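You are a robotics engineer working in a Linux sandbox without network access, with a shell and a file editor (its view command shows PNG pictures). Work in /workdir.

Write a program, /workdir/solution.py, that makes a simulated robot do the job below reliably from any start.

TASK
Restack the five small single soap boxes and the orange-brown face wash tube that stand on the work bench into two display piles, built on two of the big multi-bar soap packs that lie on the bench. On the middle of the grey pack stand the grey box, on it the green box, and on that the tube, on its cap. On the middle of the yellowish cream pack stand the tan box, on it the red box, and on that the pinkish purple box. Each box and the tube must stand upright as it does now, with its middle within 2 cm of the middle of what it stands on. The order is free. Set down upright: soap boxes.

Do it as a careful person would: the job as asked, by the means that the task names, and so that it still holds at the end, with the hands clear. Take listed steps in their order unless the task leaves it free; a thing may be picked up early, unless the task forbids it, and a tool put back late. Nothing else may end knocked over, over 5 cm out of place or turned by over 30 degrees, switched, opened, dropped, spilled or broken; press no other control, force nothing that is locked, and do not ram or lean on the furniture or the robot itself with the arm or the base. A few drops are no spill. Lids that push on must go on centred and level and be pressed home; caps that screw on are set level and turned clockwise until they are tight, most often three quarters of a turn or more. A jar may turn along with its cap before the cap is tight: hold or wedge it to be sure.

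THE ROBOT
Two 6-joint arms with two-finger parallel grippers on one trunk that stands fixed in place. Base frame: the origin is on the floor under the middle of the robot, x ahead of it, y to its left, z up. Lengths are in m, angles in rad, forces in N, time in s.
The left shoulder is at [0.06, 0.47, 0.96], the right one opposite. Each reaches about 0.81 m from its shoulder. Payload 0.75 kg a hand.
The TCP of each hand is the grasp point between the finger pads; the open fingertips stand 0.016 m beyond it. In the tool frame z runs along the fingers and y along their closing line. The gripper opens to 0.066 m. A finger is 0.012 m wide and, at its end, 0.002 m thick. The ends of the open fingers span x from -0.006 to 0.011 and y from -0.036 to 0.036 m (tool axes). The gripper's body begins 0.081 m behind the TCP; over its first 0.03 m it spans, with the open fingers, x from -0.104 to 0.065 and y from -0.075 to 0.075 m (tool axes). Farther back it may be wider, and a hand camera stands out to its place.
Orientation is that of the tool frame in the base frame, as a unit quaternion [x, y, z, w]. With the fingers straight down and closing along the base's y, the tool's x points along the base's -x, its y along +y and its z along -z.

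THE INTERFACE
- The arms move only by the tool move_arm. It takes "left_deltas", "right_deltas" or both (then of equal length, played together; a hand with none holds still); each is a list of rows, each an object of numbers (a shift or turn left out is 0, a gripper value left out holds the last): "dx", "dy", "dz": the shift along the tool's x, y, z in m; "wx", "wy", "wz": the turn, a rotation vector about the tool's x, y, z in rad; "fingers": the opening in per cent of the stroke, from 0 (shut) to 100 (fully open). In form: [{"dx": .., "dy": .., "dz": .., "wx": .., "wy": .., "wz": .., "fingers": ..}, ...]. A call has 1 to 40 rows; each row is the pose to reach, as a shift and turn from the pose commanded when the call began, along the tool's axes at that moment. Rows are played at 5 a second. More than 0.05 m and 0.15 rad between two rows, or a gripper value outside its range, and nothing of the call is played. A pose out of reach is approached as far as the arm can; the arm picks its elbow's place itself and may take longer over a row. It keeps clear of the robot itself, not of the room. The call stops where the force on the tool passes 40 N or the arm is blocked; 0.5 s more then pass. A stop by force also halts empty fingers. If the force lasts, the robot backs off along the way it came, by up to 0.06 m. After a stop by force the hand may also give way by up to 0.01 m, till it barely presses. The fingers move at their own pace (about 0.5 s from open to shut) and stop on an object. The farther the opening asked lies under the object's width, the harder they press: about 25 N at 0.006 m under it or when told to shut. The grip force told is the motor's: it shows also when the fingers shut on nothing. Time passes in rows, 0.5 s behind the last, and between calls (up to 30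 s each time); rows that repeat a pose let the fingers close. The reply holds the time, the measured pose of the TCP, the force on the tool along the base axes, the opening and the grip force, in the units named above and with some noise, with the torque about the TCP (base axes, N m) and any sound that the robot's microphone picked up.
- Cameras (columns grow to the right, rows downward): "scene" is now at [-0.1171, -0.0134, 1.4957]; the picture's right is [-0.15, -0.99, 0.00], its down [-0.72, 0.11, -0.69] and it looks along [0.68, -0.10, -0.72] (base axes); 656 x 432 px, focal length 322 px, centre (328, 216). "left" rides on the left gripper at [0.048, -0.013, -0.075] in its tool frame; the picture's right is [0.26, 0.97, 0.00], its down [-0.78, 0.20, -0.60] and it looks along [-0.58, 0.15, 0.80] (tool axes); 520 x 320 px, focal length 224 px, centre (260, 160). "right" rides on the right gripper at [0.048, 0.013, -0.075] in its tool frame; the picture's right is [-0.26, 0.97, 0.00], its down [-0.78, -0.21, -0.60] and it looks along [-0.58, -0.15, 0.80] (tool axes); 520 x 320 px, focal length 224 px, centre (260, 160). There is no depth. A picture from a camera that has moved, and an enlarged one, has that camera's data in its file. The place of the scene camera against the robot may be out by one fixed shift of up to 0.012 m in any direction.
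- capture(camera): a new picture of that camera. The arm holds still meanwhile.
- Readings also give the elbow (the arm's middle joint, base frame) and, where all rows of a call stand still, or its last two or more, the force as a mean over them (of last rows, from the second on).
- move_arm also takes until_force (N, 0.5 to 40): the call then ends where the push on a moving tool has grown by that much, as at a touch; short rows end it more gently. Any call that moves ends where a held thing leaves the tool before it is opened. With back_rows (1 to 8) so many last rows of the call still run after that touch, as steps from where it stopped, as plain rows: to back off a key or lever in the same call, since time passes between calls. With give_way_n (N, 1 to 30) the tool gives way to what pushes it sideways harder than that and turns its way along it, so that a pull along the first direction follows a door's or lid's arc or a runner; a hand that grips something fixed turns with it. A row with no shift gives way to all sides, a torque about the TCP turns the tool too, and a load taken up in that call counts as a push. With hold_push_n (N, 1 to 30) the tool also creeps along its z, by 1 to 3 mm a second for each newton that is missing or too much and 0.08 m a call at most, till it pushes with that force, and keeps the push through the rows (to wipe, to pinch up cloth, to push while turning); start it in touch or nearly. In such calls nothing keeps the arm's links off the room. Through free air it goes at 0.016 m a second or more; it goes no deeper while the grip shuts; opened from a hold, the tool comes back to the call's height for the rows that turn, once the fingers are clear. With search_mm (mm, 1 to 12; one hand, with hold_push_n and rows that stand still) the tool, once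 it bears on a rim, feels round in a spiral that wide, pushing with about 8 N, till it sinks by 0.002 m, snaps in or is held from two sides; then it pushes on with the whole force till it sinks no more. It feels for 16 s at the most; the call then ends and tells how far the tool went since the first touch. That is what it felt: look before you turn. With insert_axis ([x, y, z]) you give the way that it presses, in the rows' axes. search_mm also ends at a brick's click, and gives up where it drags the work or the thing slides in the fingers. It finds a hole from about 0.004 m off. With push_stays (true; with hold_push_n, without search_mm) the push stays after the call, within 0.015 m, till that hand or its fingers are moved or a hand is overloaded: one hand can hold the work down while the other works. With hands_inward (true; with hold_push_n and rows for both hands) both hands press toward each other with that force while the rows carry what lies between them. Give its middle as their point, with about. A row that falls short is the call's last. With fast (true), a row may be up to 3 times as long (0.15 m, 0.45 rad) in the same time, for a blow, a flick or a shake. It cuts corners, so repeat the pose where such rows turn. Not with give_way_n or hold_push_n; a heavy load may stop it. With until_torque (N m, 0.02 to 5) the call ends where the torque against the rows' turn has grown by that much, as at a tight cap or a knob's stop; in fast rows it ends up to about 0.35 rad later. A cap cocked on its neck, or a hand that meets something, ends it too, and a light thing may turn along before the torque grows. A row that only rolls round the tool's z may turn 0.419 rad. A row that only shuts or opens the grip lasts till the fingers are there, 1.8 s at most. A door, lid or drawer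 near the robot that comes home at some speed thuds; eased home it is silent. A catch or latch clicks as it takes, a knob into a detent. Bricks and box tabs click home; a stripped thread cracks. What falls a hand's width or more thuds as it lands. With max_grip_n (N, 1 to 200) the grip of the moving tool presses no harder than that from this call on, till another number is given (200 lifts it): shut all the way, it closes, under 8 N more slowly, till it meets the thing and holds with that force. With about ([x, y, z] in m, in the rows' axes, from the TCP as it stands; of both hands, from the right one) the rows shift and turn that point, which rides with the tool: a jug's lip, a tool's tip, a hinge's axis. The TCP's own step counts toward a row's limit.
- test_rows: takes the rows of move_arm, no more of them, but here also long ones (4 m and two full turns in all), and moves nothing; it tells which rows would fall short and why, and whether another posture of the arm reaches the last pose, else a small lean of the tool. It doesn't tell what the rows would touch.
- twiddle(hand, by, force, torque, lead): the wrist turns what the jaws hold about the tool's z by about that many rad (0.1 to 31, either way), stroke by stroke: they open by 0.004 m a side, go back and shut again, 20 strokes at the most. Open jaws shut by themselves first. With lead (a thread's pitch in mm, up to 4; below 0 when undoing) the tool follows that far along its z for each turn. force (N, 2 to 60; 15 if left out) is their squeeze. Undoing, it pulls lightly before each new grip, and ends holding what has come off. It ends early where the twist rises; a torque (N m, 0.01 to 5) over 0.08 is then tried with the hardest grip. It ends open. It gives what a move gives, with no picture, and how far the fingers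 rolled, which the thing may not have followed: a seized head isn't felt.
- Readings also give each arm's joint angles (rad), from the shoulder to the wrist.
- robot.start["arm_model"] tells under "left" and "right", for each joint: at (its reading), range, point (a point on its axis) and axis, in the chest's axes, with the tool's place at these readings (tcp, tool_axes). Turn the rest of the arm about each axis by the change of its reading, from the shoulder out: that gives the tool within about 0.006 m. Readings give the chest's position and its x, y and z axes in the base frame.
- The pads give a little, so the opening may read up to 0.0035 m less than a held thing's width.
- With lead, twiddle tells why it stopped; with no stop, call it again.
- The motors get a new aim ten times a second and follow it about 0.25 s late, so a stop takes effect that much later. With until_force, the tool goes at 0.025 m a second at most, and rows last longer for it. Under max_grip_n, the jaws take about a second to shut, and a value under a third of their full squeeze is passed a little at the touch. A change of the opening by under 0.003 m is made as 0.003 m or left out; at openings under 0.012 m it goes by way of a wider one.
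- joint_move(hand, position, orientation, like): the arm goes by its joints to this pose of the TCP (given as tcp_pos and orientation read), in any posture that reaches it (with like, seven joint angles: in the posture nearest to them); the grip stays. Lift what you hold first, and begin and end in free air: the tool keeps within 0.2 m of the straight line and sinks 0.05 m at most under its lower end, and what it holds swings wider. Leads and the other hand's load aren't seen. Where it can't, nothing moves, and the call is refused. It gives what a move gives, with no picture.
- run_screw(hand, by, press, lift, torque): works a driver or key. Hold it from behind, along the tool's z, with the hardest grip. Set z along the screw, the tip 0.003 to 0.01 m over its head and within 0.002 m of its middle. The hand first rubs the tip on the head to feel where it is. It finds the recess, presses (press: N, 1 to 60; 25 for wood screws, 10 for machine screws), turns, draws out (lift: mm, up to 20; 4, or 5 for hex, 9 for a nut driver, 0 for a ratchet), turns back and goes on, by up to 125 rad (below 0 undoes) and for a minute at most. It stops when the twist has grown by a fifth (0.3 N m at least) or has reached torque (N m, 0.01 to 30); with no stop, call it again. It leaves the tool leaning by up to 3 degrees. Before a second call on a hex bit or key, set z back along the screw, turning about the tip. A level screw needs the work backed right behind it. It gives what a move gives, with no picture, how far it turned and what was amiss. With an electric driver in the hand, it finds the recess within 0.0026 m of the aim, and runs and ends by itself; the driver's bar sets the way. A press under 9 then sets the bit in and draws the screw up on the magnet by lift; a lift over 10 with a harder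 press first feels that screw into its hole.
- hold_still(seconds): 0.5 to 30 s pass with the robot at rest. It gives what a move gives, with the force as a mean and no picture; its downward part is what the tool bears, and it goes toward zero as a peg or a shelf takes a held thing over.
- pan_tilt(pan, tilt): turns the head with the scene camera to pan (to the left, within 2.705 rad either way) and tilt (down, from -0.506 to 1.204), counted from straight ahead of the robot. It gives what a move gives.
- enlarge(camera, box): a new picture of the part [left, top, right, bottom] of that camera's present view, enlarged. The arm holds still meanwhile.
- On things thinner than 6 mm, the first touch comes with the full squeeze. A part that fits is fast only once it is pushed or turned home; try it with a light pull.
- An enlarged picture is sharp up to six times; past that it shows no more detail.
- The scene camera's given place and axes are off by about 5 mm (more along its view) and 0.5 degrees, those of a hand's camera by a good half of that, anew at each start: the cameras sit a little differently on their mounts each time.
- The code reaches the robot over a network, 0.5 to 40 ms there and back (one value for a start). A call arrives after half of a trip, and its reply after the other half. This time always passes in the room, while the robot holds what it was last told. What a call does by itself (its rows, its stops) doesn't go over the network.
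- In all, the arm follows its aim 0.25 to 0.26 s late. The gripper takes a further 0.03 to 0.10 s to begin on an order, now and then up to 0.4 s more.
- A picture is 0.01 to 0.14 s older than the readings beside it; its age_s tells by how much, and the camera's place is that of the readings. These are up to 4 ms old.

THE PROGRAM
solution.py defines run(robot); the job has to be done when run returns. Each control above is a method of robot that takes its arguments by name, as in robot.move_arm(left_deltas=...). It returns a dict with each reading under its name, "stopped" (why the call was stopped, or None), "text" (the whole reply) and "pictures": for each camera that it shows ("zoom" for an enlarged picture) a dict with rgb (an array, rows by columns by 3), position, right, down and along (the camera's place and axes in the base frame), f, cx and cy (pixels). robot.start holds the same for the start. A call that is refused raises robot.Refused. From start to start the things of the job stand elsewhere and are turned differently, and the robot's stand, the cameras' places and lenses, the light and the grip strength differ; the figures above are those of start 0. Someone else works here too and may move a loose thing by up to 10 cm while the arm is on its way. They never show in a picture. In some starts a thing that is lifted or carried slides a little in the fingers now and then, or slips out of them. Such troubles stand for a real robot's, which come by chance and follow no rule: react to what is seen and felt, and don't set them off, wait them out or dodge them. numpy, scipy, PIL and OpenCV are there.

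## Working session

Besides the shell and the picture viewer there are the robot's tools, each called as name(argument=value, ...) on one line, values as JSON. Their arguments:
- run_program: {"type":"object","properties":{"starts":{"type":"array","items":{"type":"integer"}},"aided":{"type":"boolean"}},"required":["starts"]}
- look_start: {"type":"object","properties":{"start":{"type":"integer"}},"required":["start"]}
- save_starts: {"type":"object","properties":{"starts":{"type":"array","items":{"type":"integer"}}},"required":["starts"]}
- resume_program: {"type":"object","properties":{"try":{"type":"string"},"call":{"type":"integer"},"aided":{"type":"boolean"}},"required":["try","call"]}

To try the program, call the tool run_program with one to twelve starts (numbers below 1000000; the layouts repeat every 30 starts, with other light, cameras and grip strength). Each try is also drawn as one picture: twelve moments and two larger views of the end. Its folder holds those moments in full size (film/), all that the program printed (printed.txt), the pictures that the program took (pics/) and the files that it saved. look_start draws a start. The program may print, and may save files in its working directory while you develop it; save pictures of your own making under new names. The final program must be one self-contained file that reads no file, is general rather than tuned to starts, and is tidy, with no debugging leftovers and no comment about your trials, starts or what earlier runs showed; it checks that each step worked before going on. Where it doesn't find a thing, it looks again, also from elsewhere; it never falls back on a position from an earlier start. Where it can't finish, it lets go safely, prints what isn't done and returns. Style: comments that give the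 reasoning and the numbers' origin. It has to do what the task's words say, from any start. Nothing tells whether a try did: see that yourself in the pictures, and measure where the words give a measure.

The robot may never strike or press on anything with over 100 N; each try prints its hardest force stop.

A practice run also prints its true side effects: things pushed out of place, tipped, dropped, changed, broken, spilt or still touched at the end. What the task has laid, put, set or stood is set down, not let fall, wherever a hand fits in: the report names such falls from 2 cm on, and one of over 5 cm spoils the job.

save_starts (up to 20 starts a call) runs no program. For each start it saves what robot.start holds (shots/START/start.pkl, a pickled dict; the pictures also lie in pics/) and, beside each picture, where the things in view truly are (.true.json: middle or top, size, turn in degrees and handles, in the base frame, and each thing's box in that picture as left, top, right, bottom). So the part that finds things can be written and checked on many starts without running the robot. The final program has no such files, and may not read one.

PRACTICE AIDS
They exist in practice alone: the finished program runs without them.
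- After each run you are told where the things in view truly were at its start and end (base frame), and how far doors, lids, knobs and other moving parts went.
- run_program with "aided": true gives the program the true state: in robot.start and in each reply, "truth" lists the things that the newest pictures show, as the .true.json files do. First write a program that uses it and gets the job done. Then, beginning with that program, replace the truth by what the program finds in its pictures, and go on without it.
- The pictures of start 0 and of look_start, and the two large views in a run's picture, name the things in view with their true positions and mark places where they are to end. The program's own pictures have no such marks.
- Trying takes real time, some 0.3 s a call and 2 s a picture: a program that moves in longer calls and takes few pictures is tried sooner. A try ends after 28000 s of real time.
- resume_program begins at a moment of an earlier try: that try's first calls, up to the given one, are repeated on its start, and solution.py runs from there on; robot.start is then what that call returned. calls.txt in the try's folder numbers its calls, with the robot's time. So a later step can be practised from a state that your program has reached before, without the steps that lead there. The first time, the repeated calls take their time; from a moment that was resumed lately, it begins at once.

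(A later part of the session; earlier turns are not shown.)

```bash
cd /workdir && cat src/40_arm.py src/42_motion.py && cat debug.py
```

```text
# ---------------------------------------------------------------- the arms

def tool_axes(heading, lean):
    """Fingers leaning from straight down toward the heading, and closing level."""
    return turn(heading * UP) @ turn([0, np.pi - lean, 0])


class Links:
    """An arm's kinematics, from the model that the robot gives of itself."""

    def __init__(self, model, chest):
        points = np.array(model["point"])
        self.shoulder = points[1] + chest
        self.upper = norm(points[3] - points[1])
        self.fore = norm(points[5] - points[3])
        self.hand = norm(model["tcp"] - points[5])
        # The upper arm is cranked: it leans forward by this much when its joint reads zero.
        self.crank = np.arccos(unit(points[3] - points[1])[2]) * np.sign(
            np.cross(UP, points[3] - points[1]) @ model["axis"][1]) - model["at"][1]
        self.low, self.high = np.delete(model["range"], 2, axis=0).T

    def solve(self, poses):
        """Joint angles (elbow up, wrist bent down), elbow and wrist for a stack of tool poses."""
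        wrist = poses[..., :3, 3] - self.hand * poses[..., :3, 2]
        x, y, z = np.moveaxis(wrist - self.shoulder, -1, 0)
        swing, stretch = np.arctan2(y, x), np.sqrt(x * x + y * y + z * z)
        bend = np.arccos(np.clip((stretch ** 2 - self.upper ** 2 - self.fore ** 2)
                                 / (2 * self.upper * self.fore), -1, 1))
        lift = np.arctan2(np.hypot(x, y), z) - np.arctan2(self.fore * np.sin(bend),
                                                          self.upper + self.fore * np.cos(bend))
        swung = turn(swing[..., None] * UP)
        elbow = self.shoulder + self.upper * (swung @ turn(lift[..., None] * [0, 1, 0]))[..., 2]
        local = np.swapaxes(swung @ turn((lift + bend)[..., None] * [0, 1, 0]), -1, -2) @ poses[..., :3, :3]
        angles = np.stack([swing, lift - self.crank, bend + self.crank,
                           np.arctan2(local[..., 1, 2], local[..., 0, 2]),
                           np.arccos(np.clip(local[..., 2, 2], -1, 1)),
                           np.arctan2(local[..., 2, 1], -local[..., 2, 0])], -1)
        return angles, elbow, wrist

    def forward(self, angles):
        swing, lift, bend, roll, pitch, spin = angles
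        upper = turn(swing * UP) @ turn([0, lift + self.crank, 0])
        fore = upper @ turn([0, bend - self.crank, 0])
        axes = fore @ turn(roll * UP) @ turn([0, pitch, 0]) @ turn(spin * UP)
        return frame(self.shoulder + self.upper * upper[:, 2] + self.fore * fore[:, 2]
                     + self.hand * axes[:, 2], axes)


# A joint stays put while its aim lies within PLAY of its angle plus SAG. Both were measured
# by jogging the arms (rad; swing, lift, bend, roll, pitch, spin) and are refined on the way.
SAG = np.array([0.0, -0.017, -0.007, 0.0, 0.0, 0.0])
PLAY = np.array([0.002, 0.017, 0.009, 0.003, 0.004, 0.004])
SAG_RANGE = np.array([0.012, 0.03, 0.025, 0.025, 0.025, 0.025])     # how far posture and load change it
# The hand is not where it is read because each joint's zero is off (rad), the head's camera
# is shifted against the robot, and the hand's camera against the hand (m). This is by how much.
ERRORS = np.r_[0.025, 0.012, 0.012, 0.06, 0.04, 0.06, 0.01, 0.01, 0.003, 0.003, 0.003, 0.003]
DRIFT = np.r_[[0.001] * 3, [0.002] * 3, [0.0007] * 3, [0.0] * 3]    # from look to look: the links flex
STROKE = 0.066      # of the fingers
ROW_KEYS = "dx", "dy", "dz", "wx", "wy", "wz"
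# From shoulder to wrist the straight arm measures 0.606 m. Beyond this, the joints' friction
# alone reads as nearly the 40 N at which a move is stopped.
STRETCH = 0.585


def hand_balls():
    """Balls (x, y, z, radius; tool axes) that cover the gripper, the fingers as when shut."""
    fingers = [(x, side * thick / 2, z, max(thick / 2, 0.004))
               for z, wide, thick in ((0.012, 0.007, 0.004), (0.0, 0.010, 0.007), (-0.012, 0.013, 0.011),
                                      (-0.025, 0.016, 0.014), (-0.04, 0.022, 0.02), (-0.06, 0.025, 0.025))
               for x in (0.002 - wide + thick / 2, 0.002 + wide - thick / 2) for side in (-1, 1)]
    rail = [(x, y, -0.096, 0.018) for x in (-0.014, 0.014) for y in span(0.06, 0.03)]
    camera = [(0.052, y, -0.08, 0.019) for y in (-0.01, 0.01)]
    mount = [(-0.077, 0, -0.11, 0.035)]
    wrist = [(0, 0, -0.13, 0.04), (0, 0, -0.165, 0.045), (0, 0, -0.2, 0.055)]
    return np.array(fingers + rail + camera + mount + wrist), len(fingers)


BALLS, FINGER_BALLS = hand_balls()


class Arm:
    """Moves one arm along true poses, in spite of its friction and its crooked readings."""

    def __init__(self, robot, side):
        self.robot, self.side = robot, side
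        self.links = Links(robot.start["arm_model"][side], np.array(robot.start["chest position"]))
        self.errors, self.covariance = np.zeros(12), np.diag(ERRORS ** 2)
        self.sag, self.play, self.way = SAG.copy(), PLAY.copy(), np.zeros(6)
        self.opening = STROKE
        self.aim = None         # the pose last commanded, while it is known
        self.take(robot.start)

    def take(self, reply):
        self.read = frame(reply[self.side + "_tcp_pos"],
                          Rotation.from_quat(reply[self.side + "_orientation"]).as_matrix())
        self.angles = self.links.solve(self.read)[0]
        self.width, self.joints = reply[self.side + "_grip_width"], list(reply[self.side + "_joint angles"])

    def pose_with(self, errors):
        return shifted(self.links.forward(self.angles + errors[:6]), errors[6:9])

    @property
    def pose(self):
        return self.pose_with(self.errors)

    def slopes(self):
        """How the hand's pose, as its camera tells it, changes with each of the errors."""
        poses = [self.pose_with(errors) @ frame(errors[9:]) for errors in self.errors + 1e-5 * np.eye(13, 12)]
        return np.array([difference(poses[-1], pose) for pose in poses[:-1]]).T / 1e-5

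    def spread(self):
        """How far off the hand's pose may still be."""
        slopes = self.slopes()
        return np.sqrt(np.diag(slopes @ self.covariance @ slopes.T)) + doubt(0.002, 0.008)

    def locate(self, step, noise):
        """A camera shows the hand that step away from where it was thought to be (Kalman filter)."""
        slopes, covariance = self.slopes(), self.covariance + np.diag(DRIFT ** 2)
        gain = covariance @ slopes.T @ np.linalg.inv(slopes @ covariance @ slopes.T + np.diag(noise ** 2))
        self.errors = self.errors + gain @ step
        self.covariance = covariance - gain @ slopes @ covariance

    def distrust(self):
        """A camera does not show what it should: the errors may not be as they were thought."""
        self.covariance = 0.7 * self.covariance + 0.3 * np.diag(ERRORS ** 2)

    def solve(self, poses):
        """The joints' readings, the elbow and the wrist when the hand is truly at these poses."""
        shift = self.errors[6:9]
        angles, elbow, wrist = self.links.solve(frame(-shift) @ poses)
        return angles - self.errors[:6], elbow + shift, wrist + shift

    def body(self, poses, openings):
        """For a stack of tool poses: the strain on the reach (0 at ease, over 1 beyond it),
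        and the middles and radii of balls that cover hand and forearm."""
        angles, elbow, wrist = self.solve(poses)
        reach = wrist - self.links.shoulder - self.errors[6:9]
        spare = np.minimum(angles - self.links.low, self.links.high - angles).min(-1)
        # With the wrist straight (pitch 0), rolled over or above the shoulder, joints would whirl about.
        strain = np.maximum(0, 1 + np.max([(norm(reach) - STRETCH) / 0.04,
                                           (0.06 - spare) / 0.15, (0.25 - angles[:, 4]) / 0.3,
                                           (np.abs(angles[:, 3]) - 2.5) / 0.4,
                                           (0.14 - np.hypot(reach[:, 0], reach[:, 1])) / 0.05], axis=0))
        local = np.tile(BALLS[:, :3], (len(poses), 1, 1))
        local[:, :FINGER_BALLS, 1] += np.sign(BALLS[:FINGER_BALLS, 1]) * np.reshape(openings, (-1, 1)) / 2
        forearm = wrist[:, None] + np.arange(1, 7)[:, None] / 6 * (elbow - wrist)[:, None]
        radii = np.r_[BALLS[:, 3], 0.055, [0.045] * 5]
        return strain, np.concatenate([apply(poses, local), forearm], 1), radii

    def mask_in(self, view):
        """Mark what the arm hides from the head. Its thick parts are grey where the light falls
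        on them, so they are marked whatever their colour."""
        _, (points,), radii = self.body(self.pose[None], self.width)
        upper_arm = np.linspace(points[-1], self.links.shoulder, 8)
        view.mask_robot(view.discs(points, radii + 0.04) | view.discs(upper_arm, [0.08] * 8),
                        view.discs(points[FINGER_BALLS:], radii[FINGER_BALLS:]))

    def view(self):
        """A picture from the hand's camera, which sees freely between the fingertips and past them."""
        picture = self.robot.capture(camera=self.side)["pictures"][self.side]
        view = View(picture, self.pose @ frame(self.errors[9:]) @ np.linalg.inv(self.read))
        fingers = np.zeros(view.size[::-1], np.uint8)
        wedge = np.array([(x, y, z) for x, z in ((0.016, 0.018), (-0.012, 0.018), (-0.045, -0.07))
                          for y in (self.width / 2 - 0.003, 0.2)])      # a finger, with 3 to 5 mm to spare
        for side in (-1, 1):
            cv2.fillConvexPoly(fingers, view.hull(apply(self.pose, wedge * [1, side, 1])), 1)
        view.mask_robot(fingers)
        return view

    def anchor(self):
        """Rows count from the commanded pose, which no reading tells: command one outright.
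        Where that is refused, the pose that would hold the arm as it stands is a close guess."""
        self.aim, self.way = self.links.forward(self.within_range(self.angles + self.sag)), np.zeros(6)
        orientation = Rotation.from_matrix(self.aim[:3, :3]).as_quat().tolist()
        with suppress(self.robot.Refused):
            self.take(self.robot.joint_move(hand=self.side, position=self.aim[:3, 3].tolist(),
                                            orientation=orientation, like=self.joints))

    def within_range(self, angles):
        return np.clip(angles, self.links.low + 0.02, self.links.high - 0.02)

    def play_rows(self, aims):
        """Command these poses, a row each; steps over a row's 0.05 m and 0.15 rad are divided."""
        poses = [self.aim]
        for aim in aims:
            last, step = poses[-1], difference(poses[-1], aim)
            parts = int(max(norm(step[:3]) / 0.048, norm(step[3:]) / 0.13)) + 1
            poses += [nudge(last, step * (part + 1) / parts) for part in range(parts)]
        for first in range(1, len(poses), 40):
            some = poses[first:first + 40]
            rows = [dict(zip(ROW_KEYS, difference(np.eye(4), local).tolist()),
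                         fingers=float(100 * self.opening / STROKE))
                    for local in np.linalg.inv(self.aim) @ some]
            reply = self.robot.move_arm(**{self.side + "_deltas": rows})
            self.take(reply)
            self.aim = some[-1]
            # Friction and a load leave the outstretched hand up to 0.05 m and 0.1 rad behind its aim.
            behind = difference(self.read, self.aim)
            astray = norm(behind[:3]) > 0.07 or norm(behind[3:]) > 0.17
            if reply["stopped"] or astray or "out of reach" in reply["text"]:
                self.anchor()       # the robot has changed the aim
            if reply["stopped"] or astray:
                raise Trouble(f"the {self.side} arm fell short ({reply['stopped'] or 'it does not follow'})")

    def follow(self, poses, learn=True):
        """Pass through the poses, a row each. Each joint's aim leads by its play, on the side
        that it is moving to. In free air, what is left over teaches sag and play."""
        there, aim = self.angles, self.links.solve(self.aim)[0]
        way, aims = np.zeros(6), []
        for angles in self.solve(np.array(poses))[0]:
            moves = np.abs(angles - there) > 0.0015
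            way = np.where(moves, np.sign(angles - there), way)
            there = np.where(moves, angles, there)
            aim = np.where(moves, there + self.sag + way * self.play, aim)
            aims.append(self.links.forward(self.within_range(aim)))
        self.play_rows(aims + aims[-1:])
        if learn:
            # After a reversal, half of the miss is put down to the play, which was crossed twice.
            change = (way * self.way < 0) * way * (there - self.angles) / 4
            self.play = np.clip(self.play + change, 0.4 * PLAY, 1.7 * PLAY)
            sag = np.where(way != 0, aim - self.angles - way * self.play, self.sag)
            self.sag = np.clip(sag, SAG - SAG_RANGE, SAG + SAG_RANGE)
        self.way = np.where(way != 0, way, self.way) * learn

    def straight(self, goal, pace=0.012, learn=True):
        """Go straight to goal, by pace metres a row."""
        start, step = self.pose, difference(self.pose, goal)
        rows = int(max(norm(step[:3]), 0.25 * norm(step[3:])) / pace) + 1
        self.follow([nudge(start, step * (row + 1) / rows) for row in range(rows)], learn)

    def settle(self, goal, within=0.002):
        """Correct until the hand is within that many metres, and ten times as many rad, of goal."""
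        for _ in range(4):
            miss = difference(self.pose, goal)
            if max(norm(miss[:3]), norm(miss[3:]) / 10) < within:
                return
            self.straight(goal, 0.008)
        if norm(self.pose[:3, 3] - goal[:3, 3]) > 0.006:
            raise Trouble(f"the {self.side} hand is held back")

    def grip(self, opening):
        self.opening = opening
        self.play_rows([self.aim] * 2)


# ======== practice-only instrumentation ========
import pickle as _pk, time as _tm, traceback as _tb
_run = run
cv2.setNumThreads(1)
_TRUE={'dusty rose soap pack':'grey pack','dusty lemon soap pack':'cream pack','menthol soap box':'grey box','aloe soap box':'green box','clay face wash tube':'tube','shea soap box':'tan box','tulsi soap box':'red box','honey soap box':'purple box'}
np.set_printoptions(suppress=True, linewidth=200, precision=1)
class _Rec:
    def __init__(s, robot):
        s.r, s.start, s.Refused, s.log, s.truth, s.t, s.n, s.npic = robot, robot.start, robot.Refused, [], {}, 0, 0, 0
    def __getattr__(s, k):
        def f(**kw):
            r = getattr(s.r, k)(**kw); s.n += 1; s.t = r.get('t', s.t)
            if r.get('pictures'): s.npic += 1
            for t in r.get('truth', []) or []:
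                if t['name'] in _TRUE and r.get('pictures'):
                    n = _TRUE[t['name']]; old = s.truth.get(n); s.truth[n] = t
                    if old and n not in _G.get('busy', ()) and np.abs(np.subtract(old['centre'], t['centre'])).max() > 0.0025:
                        _p('!! truth: %s moved %s -> %s yaw %s->%s tilt %s' % (n, old['centre'], t['centre'], old['yaw'], t['yaw'], t['tilt']))
< truncated lines 264-284 >
...:
    o = getattr(cls, name) if isinstance(cls, type) else cls[name]
    def f(*a, **k):
        b = before(*a, **k) if before else None
        try: r = o(*a, **k)
        except Trouble as e:
            _p('TROUBLE in', name, e, _G.get('ag')); raise
        if after: after(b, r, *a, **k)
        return r
    if isinstance(cls, type): setattr(cls, name, f)
    else: cls[name] = f
def _ev(b, r, view, thing, *a):
    _G.update(ag='b%.2f a%.0f' % (r[0], r[1] * 1e4)); _G.setdefault('all', {})[thing.name] = '%s%.2f/%.0f' % (thing.name[:4] + thing.name[-1], r[0], r[1] * 1e4)
_wrap(globals(), 'evidence', None, _ev)
def _surveyed(b, r, s):
    T = _G['R'].truth; E = [(t.position - T[n]['centre']) * 1e3 for n, t in s.things.items() if n in T and t.pose is not None]
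    if E: _G['off'] = np.mean(E, 0) * [1, 1, 0]
    _p('survey', {n: None if t.pose is None else np.round(t.position[:2], 3).tolist() for n, t in s.things.items()}, _G.get('off'))
_wrap(Scene, 'first_survey', None, _surveyed)
_wrap(Scene, 'still_there', None, lambda b, r, s, th: (r < 0.6 or 'v' in _FLAGS) and _p('  still', th.name, _G['ag'], 'r%.2f' % r, _tr(th)))
_wrap(Hand, 'sight', lambda s, *a, **k: (_G.update(all={}), s.arm.pose)[1], lambda b, r, s, th, *a, **k: _p('  sight' if r else '  MISS', th.name, _f(difference(b, s.arm.pose)), *_G['all'].values(), *(('dq', np.degrees(s.arm.errors[:6]), s.arm.errors[6:] * 1e3) if k.get('wide') else ())))
_wrap(Hand, 'check_load', lambda s: (_G.update(ag=''), s.held)[1], lambda b, r, s, *a, **k: _p('  load', _f(difference(b, s.held, np.zeros(3))), _G['ag'], 'w%.1f' % (s.arm.width * 1e3), _tr(s.load)))
_wrap(Hand, 'watch_load', lambda s, *a: s.arm.pose @ s.held, lambda b, r, s, *a: _p('  watch', _f(difference(b, s.load.pose)), _G['ag'], _tr(s.load), s.load.position * 1e3))
_wrap(Hand, 'pick', lambda s, th, g, o: (_G.update(busy=[th.name]), _p('PICK', s.arm.side, th.name, 'lean %.0f' % np.degrees(np.arccos(-(th.pose @ g)[2, 2])), 'head %.0f' % np.degrees(np.arctan2(-(th.pose @ g)[0, 1], (th.pose @ g)[1, 1])), g[:3, 3] * 1e3, o)), None)
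_wrap(Hand, 'put', lambda s, st, *a: _p('PUT', st[:3, 3] * 1e3), None)
_wrap(Hand, 'let_go', lambda s: _p('  letgo', _f(difference(s.load.pose, s.arm.pose @ s.held))), lambda b, r, s: (_G['R'].truth.pop(_G['busy'][0], None) if _G.get('busy') else 0, _G.update(busy=[])))
_wrap(Job, 'next_move', None, lambda b, r, s, th, su: _p('plan', th.name, '->', r.thing and r.thing.name, '%.1f' % r.cost, r.stands and len(r.stands[0])))
_wrap(globals(), 'recognise', None, lambda b, r, *a: _G.setdefault('sc', []).append(r[0]))
_wrap(Scene, 'find_again', lambda *a: _G.update(sc=[0]), lambda b, r, s, th, *a: _p('  find', th.name, '%.2f' % max(_G['sc']), 'known' if th.way_up_known else 'UNKNOWN', _tr(th), _G['R'].truth.get(th.name, {}).get('centre'), _G['R'].truth.get(th.name, {}).get('tilt')))
_wrap(Arm, 'follow', None, lambda b, r, s, poses, learn=True: 'm' in _FLAGS and _p('    move', len(poses), 'miss', _f(difference(poses[-1], s.pose)), 'sag', s.sag * 1e3, 'play', s.play * 1e3, '' if learn else 'CONTACT'))
_CASES = []
def _case(name):
    def before(view, thing, *a):
        a = [[(o.name, w) for o, w in x] if isinstance(x, list) else x for x in a]
        _CASES.append((name, _G['R'].n, view.pose.copy(), view.white, np.packbits(view.clear > 0), thing.name, thing.print.astype(np.float16), thing.sharpness.astype(np.float16), a))
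    _wrap(globals(), name, before, None)
_EV = []
def _keep(b, r, view, thing, pose, others):
    if thing.is_box and thing.pose is not None and r[0] < 0.62 and r[1] > 4e-3 and view.focal > 600 and len(_EV) < 12:
        _EV.append((_G['R'].n, r, view.pose.copy(), view.white, np.packbits(view.clear > 0), thing.name, thing.print.copy(), thing.sharpness.copy(), pose, thing.pose, [(o.name, w) for o, w in others]))
        _pk.dump(_EV, open('ev.pkl', 'wb'))
def _meddle(job, steps):
    if 'w' not in _FLAGS: return
    rng = _G.setdefault('rng', np.random.default_rng(int(abs(job.scene.things['tube'].position[0]) * 1e7)))
    if _G.get('just') or _G.get('count', 0) >= 5: _G['just'] = False; return
    pool = [t for _, a, b in steps for t in (a, b) if t.pose is not None and on_bench(t) and not job.resting_on(t)]
    packs = [t for t in pool if t.is_pack]
    if packs and rng.random() < 0.6: pool = packs
    for th in pool if not packs or len(pool) > 2 else pool:
      for _ in range(60):
        a = rng.uniform(0, 6.3); P = nudge(th.pose, np.r_[rng.uniform(0.02, 0.1) * np.array([np.cos(a), np.sin(a), 0]), 0, 0, rng.uniform(-0.3, 0.3)])
        pts = apply(P, th.spots)
        if P[0, 3] < 0.3 or P[0, 3] > 0.62 or job.scene.look_up(job.scene.clutter, pts).min() < 0.01 or min(distance_to(o, w, pts).min() for o, w in job.scene.placed(th)) < 0.02: continue
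        _p('MEDDLE', th.name, _f(difference(th.pose, P))); th.pose = P; _G['just'] = True; _G['count'] = _G.get('count', 0) + 1; break
      if _G.get('just') and rng.random() < 0.5: break
_wrap(Job, 'choose', _meddle, None)
def pushes_of(thing, way):
    behind = (thing.shape.corners @ (way @ thing.pose[:3, :3])).min() - 0.007
    tips = np.r_[(thing.position + behind * way)[:2], BENCH_Z + 0.016]
    poses = np.array([frame(tips, tool_axes(bearing(way) + half, sign * lean)) @ frame((0, 0, -0.016)) for half, sign in ((0, 1), (np.pi, -1)) for lean in (0.35, 0.5, 0.7, 0.9)])
    return np.linalg.inv(thing.pose) @ poses, np.full(len(poses), 0.02), np.zeros(len(poses))
def _shove(self, thing, push, opening, stand):
    arm = self.arm; arm.opening = opening
    arm.follow(self.route(thing.pose @ push @ frame((0, 0, -BACK)))); arm.straight(thing.pose @ push); arm.settle(thing.pose @ push)
    arm.straight(stand @ push, 0.006, learn=False); thing.pose = stand; arm.straight(arm.pose @ frame((0, 0, -BACK))); self.edge_away()
Hand.push = _shove
_wrap(Hand, 'shove', lambda s, th, g, o, st: (_G.update(busy=[]), _p('SHOVE', s.arm.side, th.name, 'lean %.0f' % np.degrees(np.arccos(-(th.pose @ g)[2, 2])), 'z %.3f' % (th.pose @ g)[2, 3], o, th.position * 1e3, _f(difference(th.pose, st)))), None)
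_wrap(Hand, 'abandon', lambda s: _p('ABANDON', s.arm.pose[:3, 3] * 1e3), lambda b, r, s: _p('  abandoned', s.arm.pose[:3, 3] * 1e3))
_tih0 = track_in_hand
def _tih(looks, thing, hand, held):
    t = _G['R'].truth.get(thing.name); c = None if t is None else t['centre'] + _G.get('off', 0) / 1e3; n = _G['R'].n
    _CASES.append((n, [(n - len(looks) + 1 + i, v.pose.copy(), v.white, np.packbits(v.clear > 0), [(o.name, w) for o, w in os]) for i, (v, os) in enumerate(looks)], thing.name, thing.print.astype(np.float16), thing.sharpness.astype(np.float16), hand, held, c, _G.get('episode', 0)))
    t0 = _tm.process_time(); r = _tih0(looks, thing, hand, held); _G['took'] = _tm.process_time() - t0
    _G['cams'] = ['b%.2f a%.0f e%s' % (be, ar * 1e4, None if c is None else np.round((p[:3, 3] - c) * 1e3)) for be, ar, p in r]
    _G['ag'] = 'b%.2f a%.0f' % (r[0][0], r[0][1] * 1e4); _G['bad'] = c is not None and any(be > 0.47 and ar > 6e-4 and norm(p[:3, 3] - c) > 0.007 for be, ar, p in r)
    return r
track_in_hand = _tih
_check = Hand.check_load
def _sliding(s):
    _G['cams'] = []
    if _G.pop('skip', False): _p('  (check skipped)'); return 0.0
    try: r = _check(s)
    except Dangling: _p('    CAMS DANGLING', *_G['cams']); raise
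    if r is None or r > 0.008 or _G['bad']: _p('    CAMS', 'BAD' * _G['bad'], 'NONE' if r is None else '%.0f' % (r * 1e3), *_G['cams'], '%.1fs' % _G['took'])
    if _G.pop('fresh', False) and 's' in _FLAGS and tilt(s.load.pose) < 0.2:
        rng = _G.setdefault('rng', np.random.default_rng(int(abs(s.scene.things['tube'].position[0]) * 1e7)))
        if rng.random() < ((0.9 if s.load.name[:3] in ('red', 'pur') else 0.5) if not _G.get('slidlast') else 0.3):
            top = 0.032 - (s.arm.pose[2, 3] - s.load.position[2]) if s.load.is_box else 0.033
            by = rng.uniform(0.35, 1.0) * top; _G['skip'] = rng.random() < 0.5; _G['slidlast'] = True
            s.arm.grip(min(STROKE, s.arm.width + 0.012)); s.arm.straight(shifted(s.arm.pose, by * UP)); s.arm.grip(0.0); _p('SLIDE %.0f' % (by * 1e3))
        else: _G['slidlast'] = False
    elif _G.pop('fresh2', False) and 'c' in _FLAGS and s.load.is_box and tilt(s.load.pose) < 0.2 and not _G.get('c' + s.load.name):
        rng = _G.setdefault('rng', np.random.default_rng(int(abs(s.scene.things['tube'].position[0]) * 1e7)))
        if rng.random() < 0.6:
            _G['c' + s.load.name] = True; P = s.load.pose; tip = s.arm.pose[:3, 3] + 0.016 * s.arm.pose[:3, 2]
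            goal = apply(P, np.array([[-np.sign(s.arm.pose[:3, 2] @ P[:3, 0]) * rng.uniform(0.015, 0.033), 0, 0.032 - rng.uniform(0.002, 0.007)]]))[0]
            _G['skip'] = rng.random() < 0.6
            s.arm.grip(min(STROKE, s.arm.width + 0.012)); g = shifted(s.arm.pose, goal - tip); s.arm.straight(g); s.arm.settle(g); s.arm.grip(0.0); _p('CORNER', (goal - tip) * 1e3)
    return r
Hand.check_load = _sliding
_wrap(Hand, 'close_in', None, lambda *a: _G.update(fresh=True, fresh2=True, episode=_G.get('episode', 0) + 1))
_step = Job.step
def _dropping(job):
    try: return _dropping_(job)
    except Trouble: raise
    except Exception: _p('BUG', _tb.format_exc()); _print(_tb.format_exc()); raise
def _dropping_(job):
    if 'd' in _FLAGS and job.scene.filled is None:
        job.begin()
        for h in job.hands: h.true_up(); h.withdraw()
        rng = np.random.default_rng(int(abs(job.scene.things['tube'].position[0]) * 1e6))
        for name in (('tube',) if 't' in _FLAGS else _DROPS):
          try:
            th = job.scene.things[name]; st = job.bench_stands(th); st = st[0], st[1] + 10 * np.abs(np.abs(st[0][:, 1, 3]) - 0.35)
            plan = job.plan(th, st, job.hands); h = plan.hand; _G['R'].truth.pop(name, None)
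            if h is None: continue
            h.look_at(th, heading_of(th.pose @ plan.grasp)); h.pick(th, plan.grasp, plan.opening); h.carry(plan.stand)
            best = None
            for yaw in rng.permutation(12) * np.pi / 6:
              for spin in np.array([[1.0, 0, 0], [-1.0, 0, 0]] + [[0, 1, 0], [0, -1, 0]] * th.is_tube) * (0.75 if th.is_box else 0.5):
                stand = nudge(plan.stand, np.r_[0, 0, 0, 0, 0, yaw]); P = nudge(stand, np.r_[0, 0, 0, stand[:3, :3] @ spin]); P[2, 3] = BENCH_Z + rest_height(th, P[:3, :3]) + 0.012
                goal = P @ np.linalg.inv(h.held); st, pts, rad = h.arm.body(np.array([goal, shifted(goal, 0.04 * UP), goal @ frame((0, 0, -BACK))]), STROKE)
                if best is None and st.max() < 0.8 and h.planner.gaps(pts, rad, job.scene.placed(th))[0].min() > 0.006 and h.planner.route(h.arm.pose, shifted(goal, 0.04 * UP), th, h.held) is not None: best = goal
            if best is None: h.put(plan.stand)
            else:
                h.arm.follow(h.route(shifted(best, 0.04 * UP))); h.arm.straight(best); h.arm.grip(STROKE); h.load = None
                h.arm.straight(h.arm.pose @ frame((0, 0, -0.09))); job.scene.robot.hold_still(seconds=1.0)
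            _G.update(busy=[]); _p('DROPPED', name); th.pose = shifted(plan.stand, 0 * UP)
            h.withdraw(); job.scene.refresh()
          except Trouble as e: _p('drop trouble', e); h.withdraw(); job.scene.refresh()
    if 'b' in _FLAGS and not _G.get('blocked'):
        _G['blocked'] = True
        if job.scene.filled is None:
            job.begin()
            for h in job.hands: h.true_up(); h.withdraw()
        rng = np.random.default_rng(int(abs(job.scene.things['tube'].position[0]) * 1e6)); S = job.scene; done = 0
        for th in [S.things[n] for n in rng.permutation([n for n in S.things if n.endswith('box')] + ['tube'] * ('u' in _FLAGS))]:
          try:
            if th.pose is None or done >= 2: continue
            def wedge(pose):
                keep, th.pose = th.pose, pose; out = []
                try:
                    for axis in np.r_[pose[:3, :3].T, -pose[:3, :3].T]:
                        if abs(axis[2]) > 0.5: continue
                        way = unit(axis * [1, 1, 0]); st = np.array([shifted(pose, d * way) for d in np.arange(0, 0.2, 0.001)])
                        sp = apply(st, np.r_[th.spots, th.shape.corners]); g = np.min([distance_to(o, w, sp).min(1) for o, w in S.placed(th)], 0); c = S.look_up(S.clutter, sp).min(1)
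                        if g.min() > 0 or c[:np.argmax(g <= 0) + 1].min() < 0.005: continue
                        end = st[np.argmax(g <= 0)]
                        if any(np.isfinite(h.planner.costs(th, end[None], grasps_of(th), S.obstacles(th))).any() for h in job.hands): continue
                        out.append(job.plan(th, (shifted(end, 0.006 * way)[None], np.zeros(1)), job.hands, grasps=pushes_of(th, way)))
                finally: th.pose = keep
                return cheapest(out)
            plan = wedge(th.pose)
            if not np.isfinite(plan.cost) and tilt(th.pose) < 0.2 and th.is_box and 'd' not in _FLAGS:
                sts = []
                for pk in (S.things['grey pack'], S.things['cream pack']):
                    for k in range(4):
                        R_ = pk.pose[:3, :3] @ turn(k * np.pi / 2 * UP); out = R_[:, 1]
                        P = frame(np.r_[(pk.position + out * (pk.size[1 - k % 2] / 2 + 0.0185 + 0.035) + R_[:, 0] * rng.uniform(-0.015, 0.015))[:2], BENCH_Z + 0.032], R_ @ turn(rng.uniform(-0.15, 0.15) * UP))
                        sp = apply(P, th.spots)
                        if S.look_up(S.clutter, sp).min() > 0.02 and min(distance_to(o, w, sp).min() for o, w in S.placed(th)) > 0.02 and S.look_up(S.on_bench, sp).all() and wedge(P).cost < 15: sts += [P, P @ frame((0, 0, 0), turn(np.pi * UP))]
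                if not sts: continue
                p = job.plan(th, (np.array(sts), np.zeros(len(sts))), job.hands)
                if p.cost > 15: continue
                job.move(p); p.hand.withdraw(); S.refresh(); plan = wedge(th.pose)
            if not np.isfinite(plan.cost): continue
            job.approach(plan); plan.hand.push(th, plan.grasp, plan.opening, plan.stand); plan.hand.withdraw(); S.refresh(); _p('WEDGED', th.name, _tr(th)); done += 1
          except Trouble as e:
            _p('wedge trouble', e)
            for h in job.hands:
                h.withdraw()
                if h.load is not None: job.unload(h); h.withdraw()
            S.refresh()
        job.tried = []
    return _step(job)
Job.step = _dropping
_DROPS = ('tan box', 'grey box', 'tube')
def run(robot):
    R = _G['R'] = _Rec(robot); t0 = _tm.time()
    try: _run(R)
    except Exception: print(_tb.format_exc())
    _p('real %.0f s, cpu %.0f s, pictures %d, mem %d' % (_tm.time() - t0, _tm.process_time(), R.npic, __import__('resource').getrusage(0).ru_maxrss / 1024))
    if _G['R'].truth: _p('END', {n: (t['centre'], t['tilt']) for n, t in R.truth.items()})
    _pk.dump(_CASES, open('cases.pkl', 'wb'))
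    _pk.dump((R.log, {k: v for k, v in robot.start.items() if k != 'pictures'}), open('log.pkl', 'wb'))
```

```bash
cd /workdir && cat src/10_geometry.py src/20_pictures.py; cat ed.py odd.sh tt.sh
```

```text
"""Restack five soap boxes and a face wash tube into two piles on two soap packs.

Seeing    The things' sizes and colours are known. The head's camera finds each by its colours,
          fits its outline in an enlarged picture and learns its print, by which any camera
          then tracks it. Whatever else is on the bench is mapped as clutter.
Moving    The arms' readings are some degrees off and their joints stick. Each hand's camera
          measures the first against the things, and the commands make up for the second.
Planning  Each move gets the arm, grasp and way that leave the most room. A thing that can't
          go straight to its pile is first stood on the bench and taken anew; one that has
          fallen where no grasp fits is shoved free.
Checking  The head looks over all things before each move, and at their neighbours before
          each touch; a load is checked all along its way. After any trouble the hands draw
          back, and the job goes on from what the cameras then show.

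Lengths are in m and angles in rad. A pose is a 4 x 4 matrix in the base frame; a step is a
shift and a rotation vector. A box's x runs along it, its y across it and its z to its top.
"""
from collections import Counter, namedtuple
from contextlib import suppress

import cv2
import numpy as np
from scipy.ndimage import distance_transform_edt, map_coordinates
from scipy.optimize import least_squares
from scipy.spatial.transform import Rotation


class Trouble(Exception):
    """A step did not work out; the job takes a fresh look and plans again."""


class Awkward(Trouble):
    """A load sits in the fingers so that it can't be set down where it should."""


class Dangling(Trouble):
    """A box has slid so far that it swings by a corner, or is not to be seen in the fingers at all."""


# ---------------------------------------------------------------- geometry

UP = np.array([0.0, 0.0, 1.0])
BENCH_Z = 0.85                          # height of the bench top
BENCH_X, BENCH_Y = (0.20, 0.76), (-0.70, 0.70)   # where the arms can reach it


def turn(vector):
    """Rotation matrix (or a stack of them) of a rotation vector."""
    return Rotation.from_rotvec(vector).as_matrix()


def turn_vector(matrix):
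    return Rotation.from_matrix(matrix).as_rotvec()


def frame(position, axes=np.eye(3)):
    pose = np.eye(4)
    pose[:3, :3], pose[:3, 3] = axes, position
    return pose


def apply(pose, points):
    """Points carried by a pose, or by each pose of a stack."""
    return points @ np.swapaxes(pose[..., :3, :3], -1, -2) + pose[..., None, :3, 3]


def nudge(pose, step, about=None):
    """The pose shifted by step[:3] and turned by step[3:], both in base axes."""
    step = np.asarray(step, float)
    about = pose[:3, 3] if about is None else about
    spin = turn(step[..., 3:])
    out = np.broadcast_to(pose, step.shape[:-1] + (4, 4)).copy()
    out[..., :3, :3] = spin @ pose[:3, :3]
    out[..., :3, 3] = about + spin @ (pose[:3, 3] - about) + step[..., :3]
    return out


def shifted(pose, shift):
    return frame(pose[:3, 3] + shift, pose[:3, :3])


def difference(start, end, about=None):
    """The step that nudges start onto end."""
    about = start[:3, 3] if about is None else about
    spin = end[:3, :3] @ start[:3, :3].T
    return np.r_[end[:3, 3] - about - spin @ (start[:3, 3] - about), turn_vector(spin)]


def tilt(pose):
    """The angle by which the pose's z is off the vertical."""
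    return np.arccos(np.clip(pose[2, 2], -1, 1))


def norm(vectors):
    return np.linalg.norm(vectors, axis=-1)


def unit(vectors):
    return vectors / np.maximum(norm(vectors), 1e-12)[..., None]


def bearing(vector):
    """The angle of a vector from the base's x, seen from above."""
    return np.arctan2(vector[1], vector[0])


def grid(*axes):
    """Every combination of the values, one to a row."""
    return np.stack(np.meshgrid(*axes, indexing="ij"), -1).reshape(-1, len(axes))


def span(reach, step):
    """Values from -reach to reach, a step apart."""
    count = int(round(reach / step))
    return np.arange(-count, count + 1) * step


class Shape:
    """A solid lofted through level rings of corners, with its middle at the origin.
    The ring numbered seam shows as an edge although the surface is smooth there."""

    def __init__(self, rings, seam=None):
        rings = np.asarray(rings, float)
        levels, n = rings.shape[:2]
        self.corners = rings.reshape(-1, 3)
        self.half = np.abs(self.corners).max(0)
        faces = [[i * n + j, i * n + (j + 1) % n, (i + 1) * n + (j + 1) % n, (i + 1) * n + j]
                 for i in range(levels - 1) for j in range(n)]
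        faces += [list(range(n))[::-1], list(range((levels - 1) * n, levels * n))]
        self.faces = [self.corners[face] for face in faces]
        self.middles = np.array([face.mean(0) for face in self.faces])
        self.normals = unit(np.array([np.cross(face, np.roll(face, -1, 0)).sum(0)
                                      for face in self.faces]))
        beside = {}
        for index, face in enumerate(faces):
            for a, b in zip(face, np.roll(face, -1)):
                beside.setdefault((min(a, b), max(a, b)), []).append(index)
        self.ends, self.beside = np.array(list(beside)), np.array(list(beside.values()))
        cosines = np.prod(self.normals[self.beside], axis=1).sum(1)
        self.sharp = (cosines < 0.5) | (self.ends // n == seam).all(1)

    def edges(self, pose, eye, step):
        """Points along the edges seen from eye, their directions, and which are outline."""
        eye = (eye - pose[:3, 3]) @ pose[:3, :3]
        first, second = (((eye - self.middles) * self.normals).sum(1) > 0)[self.beside].T
        seen = np.flatnonzero((first != second) | (first & second & self.sharp))
        a, b = np.moveaxis(self.corners[self.ends[seen]], 1, 0)
        counts = np.maximum(1, np.round(norm(b - a) / step)).astype(int)
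        edge = np.repeat(np.arange(len(seen)), counts)
        share = np.concatenate([(np.arange(count) + 0.5) / count for count in counts])
        return a[edge] + share[:, None] * (b - a)[edge], unit(b - a)[edge], (first != second)[seen][edge]

    def surface(self, step):
        """Points about a step apart on the four-sided faces, and their normals."""
        points, normals = [], []
        for face, normal in zip(self.faces, self.normals):
            if len(face) == 4:
                counts = [max(1, int(round(norm(face[k] - face[0]) / step))) for k in (1, 3)]
                s, t = grid(*[(np.arange(c) + 0.5) / c for c in counts]).T[..., None]
                points.append((1 - t) * ((1 - s) * face[0] + s * face[1])
                              + t * ((1 - s) * face[3] + s * face[2]))
                normals.append(np.tile(normal, (len(s), 1)))
        return np.concatenate(points), np.concatenate(normals)


def cuboid(*size):
    corners = [(1, 1), (-1, 1), (-1, -1), (1, -1)]
    return Shape(np.array([[(x, y, z) for x, y in corners] for z in (-1, 1)]) * size / 2)


# The tube's elliptic sections as fitted to its outline: height over the foot of the cap,
# half the width along the crimp (its x) and half the thickness across it (its y).
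CAP = 0.018         # the cap's height
TUBE_SECTIONS = np.array([(0.0, 0.0212, 0.0212), (CAP, 0.0218, 0.0218), (0.05, 0.0237, 0.0207),
                          (0.08, 0.0258, 0.017), (0.11, 0.028, 0.0115), (0.14, 0.0302, 0.0062),
                          (0.17, 0.0322, 0.001)])


def tube_shape():
    angles = np.arange(24) * np.pi / 12
    return Shape([np.c_[a * np.cos(angles), b * np.sin(angles), np.full(24, z - 0.085)]
                  for z, a, b in TUBE_SECTIONS], seam=1)


# ---------------------------------------------------------------- pictures

def blur(image, sigma):
    return cv2.GaussianBlur(image, (0, 0), max(sigma, 0.3))


def sample(image, pixels):
    """The image's values at an array of (column, row) places."""
    flat = pixels.reshape(-1, 2).astype(np.float32)
    count = len(flat)
    flat = np.resize(flat, (count // 1024 + 1, 1024, 2))    # remap takes no very long rows
    values = cv2.remap(image, flat, None, cv2.INTER_LINEAR, borderMode=cv2.BORDER_REPLICATE)
    return values.reshape((-1,) + image.shape[2:])[:count].reshape(pixels.shape[:-1] + image.shape[2:])


def square(side):
    return np.ones((max(1, int(side)),) * 2, np.uint8)


# Logarithms of red, green and blue to lightness, redness and yellowness.
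OPPONENT = np.array([[1 / 3, 1, 0.5], [1 / 3, -1, 0.5], [1 / 3, 0, -1]], np.float32)


class View:
    """A picture and its camera. Colours are logarithms counted from the bench top's,
    which takes out the light and the camera's brightness and colour cast."""

    def __init__(self, picture, correction=np.eye(4), white=None):
        axes = np.array([picture["right"], picture["down"], picture["along"]]).T
        self.pose = correction @ frame(picture["position"], Rotation.from_matrix(axes).as_matrix())
        self.focal = picture["f"]
        self.centre = np.array([picture["cx"], picture["cy"]]) - 0.5
        self.size = np.array(picture["rgb"].shape[1::-1])
        colour = np.log(picture["rgb"].astype(np.float32) + 12) @ OPPONENT   # 12 tames dark grain
        self.white = self.bench_colour(colour) if white is None else white
        self.colour = colour - self.white
        self.clear = np.ones(self.size[::-1], np.float32)       # 0 where the robot is in the way
        self.cache = {}

    @property
    def eye(self):
        return self.pose[:3, 3]

    def project(self, points):
        local = (points - self.eye) @ self.pose[:3, :3]
        return local[..., :2] / np.maximum(local[..., 2:], 1e-3) * self.focal + self.centre

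    def scale(self, point):
        """Pixels to a metre at that point."""
        return self.focal / max((point - self.eye) @ self.pose[:3, 2], 0.03)

    def holds(self, pixels):
        return ((pixels > 2) & (pixels < self.size - 3)).all(-1)

    def bench_colour(self, colour):
        """Most of the bench is bare, and lighter than what stands on it or hides it."""
        pixels = self.project(grid(np.arange(0.3, 0.7, 0.01), np.arange(-0.6, 0.6, 0.01), [BENCH_Z]))
        pixels = pixels[self.holds(pixels)]
        values = sample(colour, pixels) if len(pixels) > 50 else colour.reshape(-1, 3)
        return np.median(values[values[:, 0] >= np.median(values[:, 0])], axis=0)

    def blurred(self, sigma):
        key = round(np.log2(max(sigma, 0.5)) * 4)
        if key not in self.cache:
            self.cache[key] = blur(self.colour, 2 ** (key / 4))
        return self.cache[key]

    def hull(self, points):
        """The polygon around the points in the picture."""
        return cv2.convexHull(np.clip(self.project(points), -1e4, 1e4).astype(np.int32))

    def discs(self, middles, radii):
        """A picture that is 1 on these balls."""
        image = np.zeros(self.size[::-1], np.uint8)
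        for middle, radius in zip(middles, radii):
            column, row = np.clip(self.project(middle), -1e4, 1e4).astype(int)
            cv2.circle(image, (column, row), int(radius * self.scale(middle)), 1, -1)
        return image

    def mask_robot(self, possible, certain=0):
        """The robot is black in broad patches. So are bar codes and print in the shade,
        so black counts only in the part of the picture where the robot possibly is."""
        light, red, yellow = np.moveaxis(self.blurred(1.5), -1, 0)
        black = ((light < -1.0) & (np.hypot(red, yellow) < 0.13)).astype(np.uint8)
        black = cv2.morphologyEx(black, cv2.MORPH_OPEN, square(7))
        self.clear *= 1 - cv2.dilate(black & possible | certain, square(9))

    def detail(self, sigma):
        """Lightness at the scale of sigma pixels, less shading, in units of its local contrast."""
        key = ("detail", round(np.log2(max(sigma, 0.7)) * 4))
        if key not in self.cache:
            sigma, clear = 2 ** (key[1] / 4), self.clear

            def mean(image, width):
                return blur(image * clear, width) / (blur(clear, width) + 1e-3)

            band = mean(self.colour[..., 0], sigma) - mean(self.colour[..., 0], 3 * sigma)
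            self.cache[key] = clear * band / np.sqrt(mean(band ** 2, 4 * sigma) + 0.015 ** 2)
        return self.cache[key]

    def features(self, scale):
        """Colour and busyness of print, both over about 3 mm at scale pixels to a metre."""
        if "features" not in self.cache:
            band = (self.blurred(0.0008 * scale) - self.blurred(0.0025 * scale))[..., 0]
            self.cache["features"] = np.dstack([self.blurred(0.003 * scale),
                                                np.sqrt(blur(band ** 2, 0.003 * scale))])
        return self.cache["features"]

    def bare(self, scale):
        """1 where the picture shows bare bench: pale, grey and unprinted."""
        light, red, yellow, busy = np.moveaxis(self.features(scale), -1, 0)
        return ((light > -0.35) & (np.hypot(red, yellow) < 0.05) & (busy < 0.035)).astype(np.uint8)


def contrast(step):
    """Size of a colour step; hue counts more, as shadows leave it alone."""
    return np.sqrt(step[..., 0] ** 2 + 3 * (step[..., 1:] ** 2).sum(-1))


def sub(p,a,b):
    p='/workdir/'+p
    s=open(p).read(); assert s.count(a)==1,(p,a,s.count(a)); open(p,'w').write(s.replace(a,b))
def cut(p,a,b,new):
    p='/workdir/'+p
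    s=open(p).read(); i=s.index(a); j=s.index(b,i) if b else len(s); open(p,'w').write(s[:i]+new+s[j:])
#!/bin/bash
# odd.sh RUNPREFIX : the unusual lines of each run
for d in /workdir/runs/$1_*; do r=$(basename $d); echo == $r; W=130 /workdir/tt.sh $r | grep -v " plan \|PUT\|still .* b\(0.[5-9]\|1\)\|PICK\|SAYS Both\|real" | awk '/truth/{k=$5$6; if(k==p){next}; p=k} {print}' | head -${N:-14}; grep "  load" $d/trace.txt | awk '{o=$0; gsub(/[\[\]|]/," "); if (($4^2+$5^2+$6^2)>25 || $7^2+$8^2+$9^2>25) print o}' | cut -c1-120; grep "  sight" $d/trace.txt | grep -v dq | awk '{o=$0; sub(/.*\[/,""); gsub(/[\[\]|]/," "); if (($1^2+$2^2+$3^2)>25) print o}' | cut -c1-120; done
#!/bin/bash
# tt.sh RUN [from] [to] : short trace
awk -v a=${2:-0} -v b=${3:-99999} '$1>=a && $1<=b' /workdir/runs/$1/trace.txt | grep -v "TROUBLE in \(follow\|pick\|put\|check_load\)" | sed 's/ dq .*//; s/(the readings.*//; s/stopped in row//' | cut -c1-${W:-150} | if [ -z "$2" ]; then grep -v "  load\|  watch\|  sight\|letgo\|END\|survey\|a0 err"; else cat; fi
```

```bash
cd /workdir && cat t61.py; echo ------; grep -n "haunts" t*.py debug.py | head; W=190 ./tt.sh 042_start28 | grep -n -E "TROUBLE|find|MISS|truth|PICK|PUT|still|DROPPED" | head -70
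```

```text
from t60 import *
def one(f,cols):
    run,S,th,c,tl=restore(f);ov=S.overview();known=S.placed(th);R=[]
    if cols is not None: th.colours=np.array(cols)
    for view,rest,places in S.haunts(th,ov,S.close_up):
        res=search(view,th,rest,places,known)
        for score,pose in res[:2]:
            if score>max(res[0][0]-0.15,0.39):
                v=S.close_up(th,pose);r,p=recognise(v,th,pose,known)
                gap=min(distance_to(o,w,apply(p,th.spots)).min() for o,w in known)
                R.append((r,norm(p[:3,3]-c),np.degrees(tilt(p)),gap,p[2,3]))
    good=[r for r in R if r[1]<0.012];bad=sorted([r for r in R if r[1]>=0.012],reverse=True)
    print(run,'true %.2f'%max([r[0] for r in good],default=0),'| false',' '.join('%.2f(d%.0f t%.0f g%.0f)'%(r[0],r[1]*1e3,r[2],r[3]*1e3) for r in bad[:4]),flush=True)
cols=[(-0.34,0.24,0.28),(-0.82,0.39,0.45),(-1.3,0.18,0.17)] if sys.argv[1]=='new' else None
for f in FILES[int(sys.argv[2])::2]: one(f,cols)
------
t34.py:6:    for view,rest,places in S.haunts(th,ov,S.close_up):
t58.py:33:    for view,rest,places in S.haunts(th,ov,S.close_up):
t61.py:5:    for view,rest,places in S.haunts(th,ov,S.close_up):
1: 21  32.0   still grey pack b0.25 a0 r0.47 err [-1.3  0.4  0. ] tilt 0/0.0
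2: 25  38.4 !! truth: cream pack moved [0.477, 0.026, 0.878] -> [0.43, 0.083, 0.878] yaw -107.0->-106.0 tilt 0
3: 36  56.3   still red box b0.00 a0 r0.47 err [ 2.5 -0.4 -0.3] tilt 0/0.0
4: 37  56.3   still purple box b0.90 a3 r0.47 err [ 3.1 -0.4 -0.3] tilt 0/0.0
5: 45  68.8 !! truth: cream pack moved [0.43, 0.083, 0.878] -> [0.438, 0.077, 0.878] yaw -106.0->-103.0 tilt 0
6: 53  82.4 PICK left tube lean 75 head -76 [0. 0. 5.] 0.066
7: 73 121.0 DROPPED tube
8: 76 128.9 !! truth: tube moved [0.496, 0.562, 0.994] -> [0.512, 0.492, 0.866] yaw -61.0->-163.0 tilt 95
9: 80 128.9   still tube b0.03 a109 r0.03 err [-17.2  71.7  69. ] tilt 95/0.0
10: 81 128.9   still cream pack b0.11 a148 r0.11 err [ 38.8 -50.7  -0.5] tilt 0/0.0
11: 88 128.9   find cream pack 1.64 known err [-0.8 -0.2 -0.5] tilt 0/0.0 [0.438, 0.077, 0.878] 0
12: 91 128.9   find tube 1.29 known err [-5.8 -2.2  3.1] tilt 95/92.9 [0.512, 0.492, 0.866] 95
14:107 151.6 PICK left grey box lean 15 head -89 [0. 0. 0.] 0.055
15:131 189.4 PUT [512.9 261.7 940.5]
17:166 235.6 PICK left tan box lean 53 head -90 [0. 0. 0.] 0.066
18:188 254.5 PUT [432.4  73.2 937.5]
20:225 287.7 PICK left green box lean 30 head -90 [0. 0. 0.] 0.066
21:247 309.2 PUT [ 514.2  261.3 1004.5]
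23:283 347.1 PICK right red box lean 15 head -89 [0. 0. 0.] 0.066
26:304 376.5 PUT [370.  -80.  881.7]
29:321 407.5   still red box b0.27 a56 r0.27 err [  1.8 -18.3  -0.3] tilt 0/0.0
30:334 407.5   find red box 1.56 known err [ 2.4 -0.5 -0.3] tilt 0/0.0 [0.373, -0.058, 0.882] 0
32:337 420.7   still tan box b0.13 a5 r0.47 err [ 0.7  0.6 -0.5] tilt 0/0.0
33:339 420.7 PICK left red box lean 30 head -61 [0. 0. 0.] 0.066
34:342 425.5   still tan box b0.52 a0 r0.47 err [ 0.7  0.6 -0.5] tilt 0/0.0
35:362 442.1 PUT [ 434.9   72.9 1001.5]
37:397 474.1 PICK right purple box lean 60 head -90 [0. 0. 0.] 0.066
38:420 498.7 PUT [ 436.8   71.7 1065.5]
40:459 533.2 PICK left tube lean 10 head -73 [  0.   6. -12.] 0.066
42:478 558.3 PUT [ 515.1  260.8 1121.5]
43:500 581.4   still tube b0.85 a109 r0.00 err [-0.1  1.5 -0.5] tilt 0/0.0
44:511 581.4   find tube 1.13 known err [ 271.2  105.4 -187. ] tilt 0/0.0 [0.52, 0.263, 1.122] 0
46:513 593.9   still tube b1.22 a5 r0.47 err [ 271.2  105.4 -187. ] tilt 0/0.0
47:514 593.9   MISS tube [0.0 0.0 0.0|0.0 0.0 0.0] tubee0.03/109
48:516 596.6   still tube b1.19 a6 r0.47 err [ 271.2  105.4 -187. ] tilt 0/0.0
49:517 596.6   MISS tube [0.0 0.0 0.0|0.0 0.0 0.0] tubee0.08/109
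50:520 599.6   MISS tube [0.0 0.0 0.0|0.0 0.0 0.0] tubee0.08/109
52:544 605.9   find tube 1.08 known err [ 272.8  106.  -187. ] tilt 0/0.0 [0.52, 0.263, 1.122] 0
54:565 657.8   MISS tube [0.0 0.0 0.0|0.0 0.0 0.0] tubee0.03/109
55:568 660.5   MISS tube [0.0 0.0 0.0|0.0 0.0 0.0] tubee0.06/109
56:571 663.6   MISS tube [0.0 0.0 0.0|0.0 0.0 0.0] tubee0.08/109
58:594 669.9   find tube 1.09 known err [ 272.7  106.  -187. ] tilt 0/0.0 [0.52, 0.263, 1.122] 0
59:598 693.2   still grey box b0.65 a5 r0.47 err [-0.6  1.2 -0.5] tilt 0/0.0
61:615 720.0   MISS tube [0.0 0.0 0.0|0.0 0.0 0.0] tubee0.03/109
62:618 722.7   MISS tube [0.0 0.0 0.0|0.0 0.0 0.0] tubee0.07/109
63:621 725.5   MISS tube [0.0 0.0 0.0|0.0 0.0 0.0] tubee0.07/109
65:644 731.8   find tube 1.09 known err [ 273.6  106.3 -187. ] tilt 0/0.0 [0.52, 0.263, 1.122] 0
66:648 754.5   still grey box b0.67 a5 r0.47 err [-0.6  1.2 -0.5] tilt 0/0.0
68:665 781.1   MISS tube [0.0 0.0 0.0|0.0 0.0 0.0] tubee-0.00/109
69:668 783.8   MISS tube [0.0 0.0 0.0|0.0 0.0 0.0] tubee0.05/109
70:671 786.8   MISS tube [0.0 0.0 0.0|0.0 0.0 0.0] tubee0.08/109
72:694 793.1   find tube 1.09 known err [ 272.7  106.  -187. ] tilt 0/0.0 [0.52, 0.263, 1.122] 0
73:698 816.2   still grey box b0.60 a2 r0.47 err [-0.6  1.2 -0.5] tilt 0/0.0
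75:715 842.5   MISS tube [0.0 0.0 0.0|0.0 0.0 0.0] tubee0.03/109
76:718 845.2   MISS tube [0.0 0.0 0.0|0.0 0.0 0.0] tubee0.06/109
77:721 848.1   MISS tube [0.0 0.0 0.0|0.0 0.0 0.0] tubee0.08/109
79:745 854.4   find tube 1.09 known err [ 272.7  106.  -187. ] tilt 0/0.0 [0.52, 0.263, 1.122] 0
80:749 876.8   still grey box b0.66 a3 r0.47 err [-0.6  1.2 -0.5] tilt 0/0.0
82:766 903.1   MISS tube [0.0 0.0 0.0|0.0 0.0 0.0] tubee0.05/109
83:769 905.5   MISS tube [0.0 0.0 0.0|0.0 0.0 0.0] tubee0.07/109
84:772 908.5   MISS tube [0.0 0.0 0.0|0.0 0.0 0.0] tubee0.06/109
86:795 914.9   find tube 1.09 known err [ 272.6  105.9 -187. ] tilt 0/0.0 [0.52, 0.263, 1.122] 0
87:799 937.9   still grey box b0.58 a2 r0.47 err [-0.6  1.2 -0.5] tilt 0/0.0
89:816 964.0   MISS tube [0.0 0.0 0.0|0.0 0.0 0.0] tubee0.03/109
90:819 966.7   MISS tube [0.0 0.0 0.0|0.0 0.0 0.0] tubee0.08/109
91:822 969.5   MISS tube [0.0 0.0 0.0|0.0 0.0 0.0] tubee0.07/109
```

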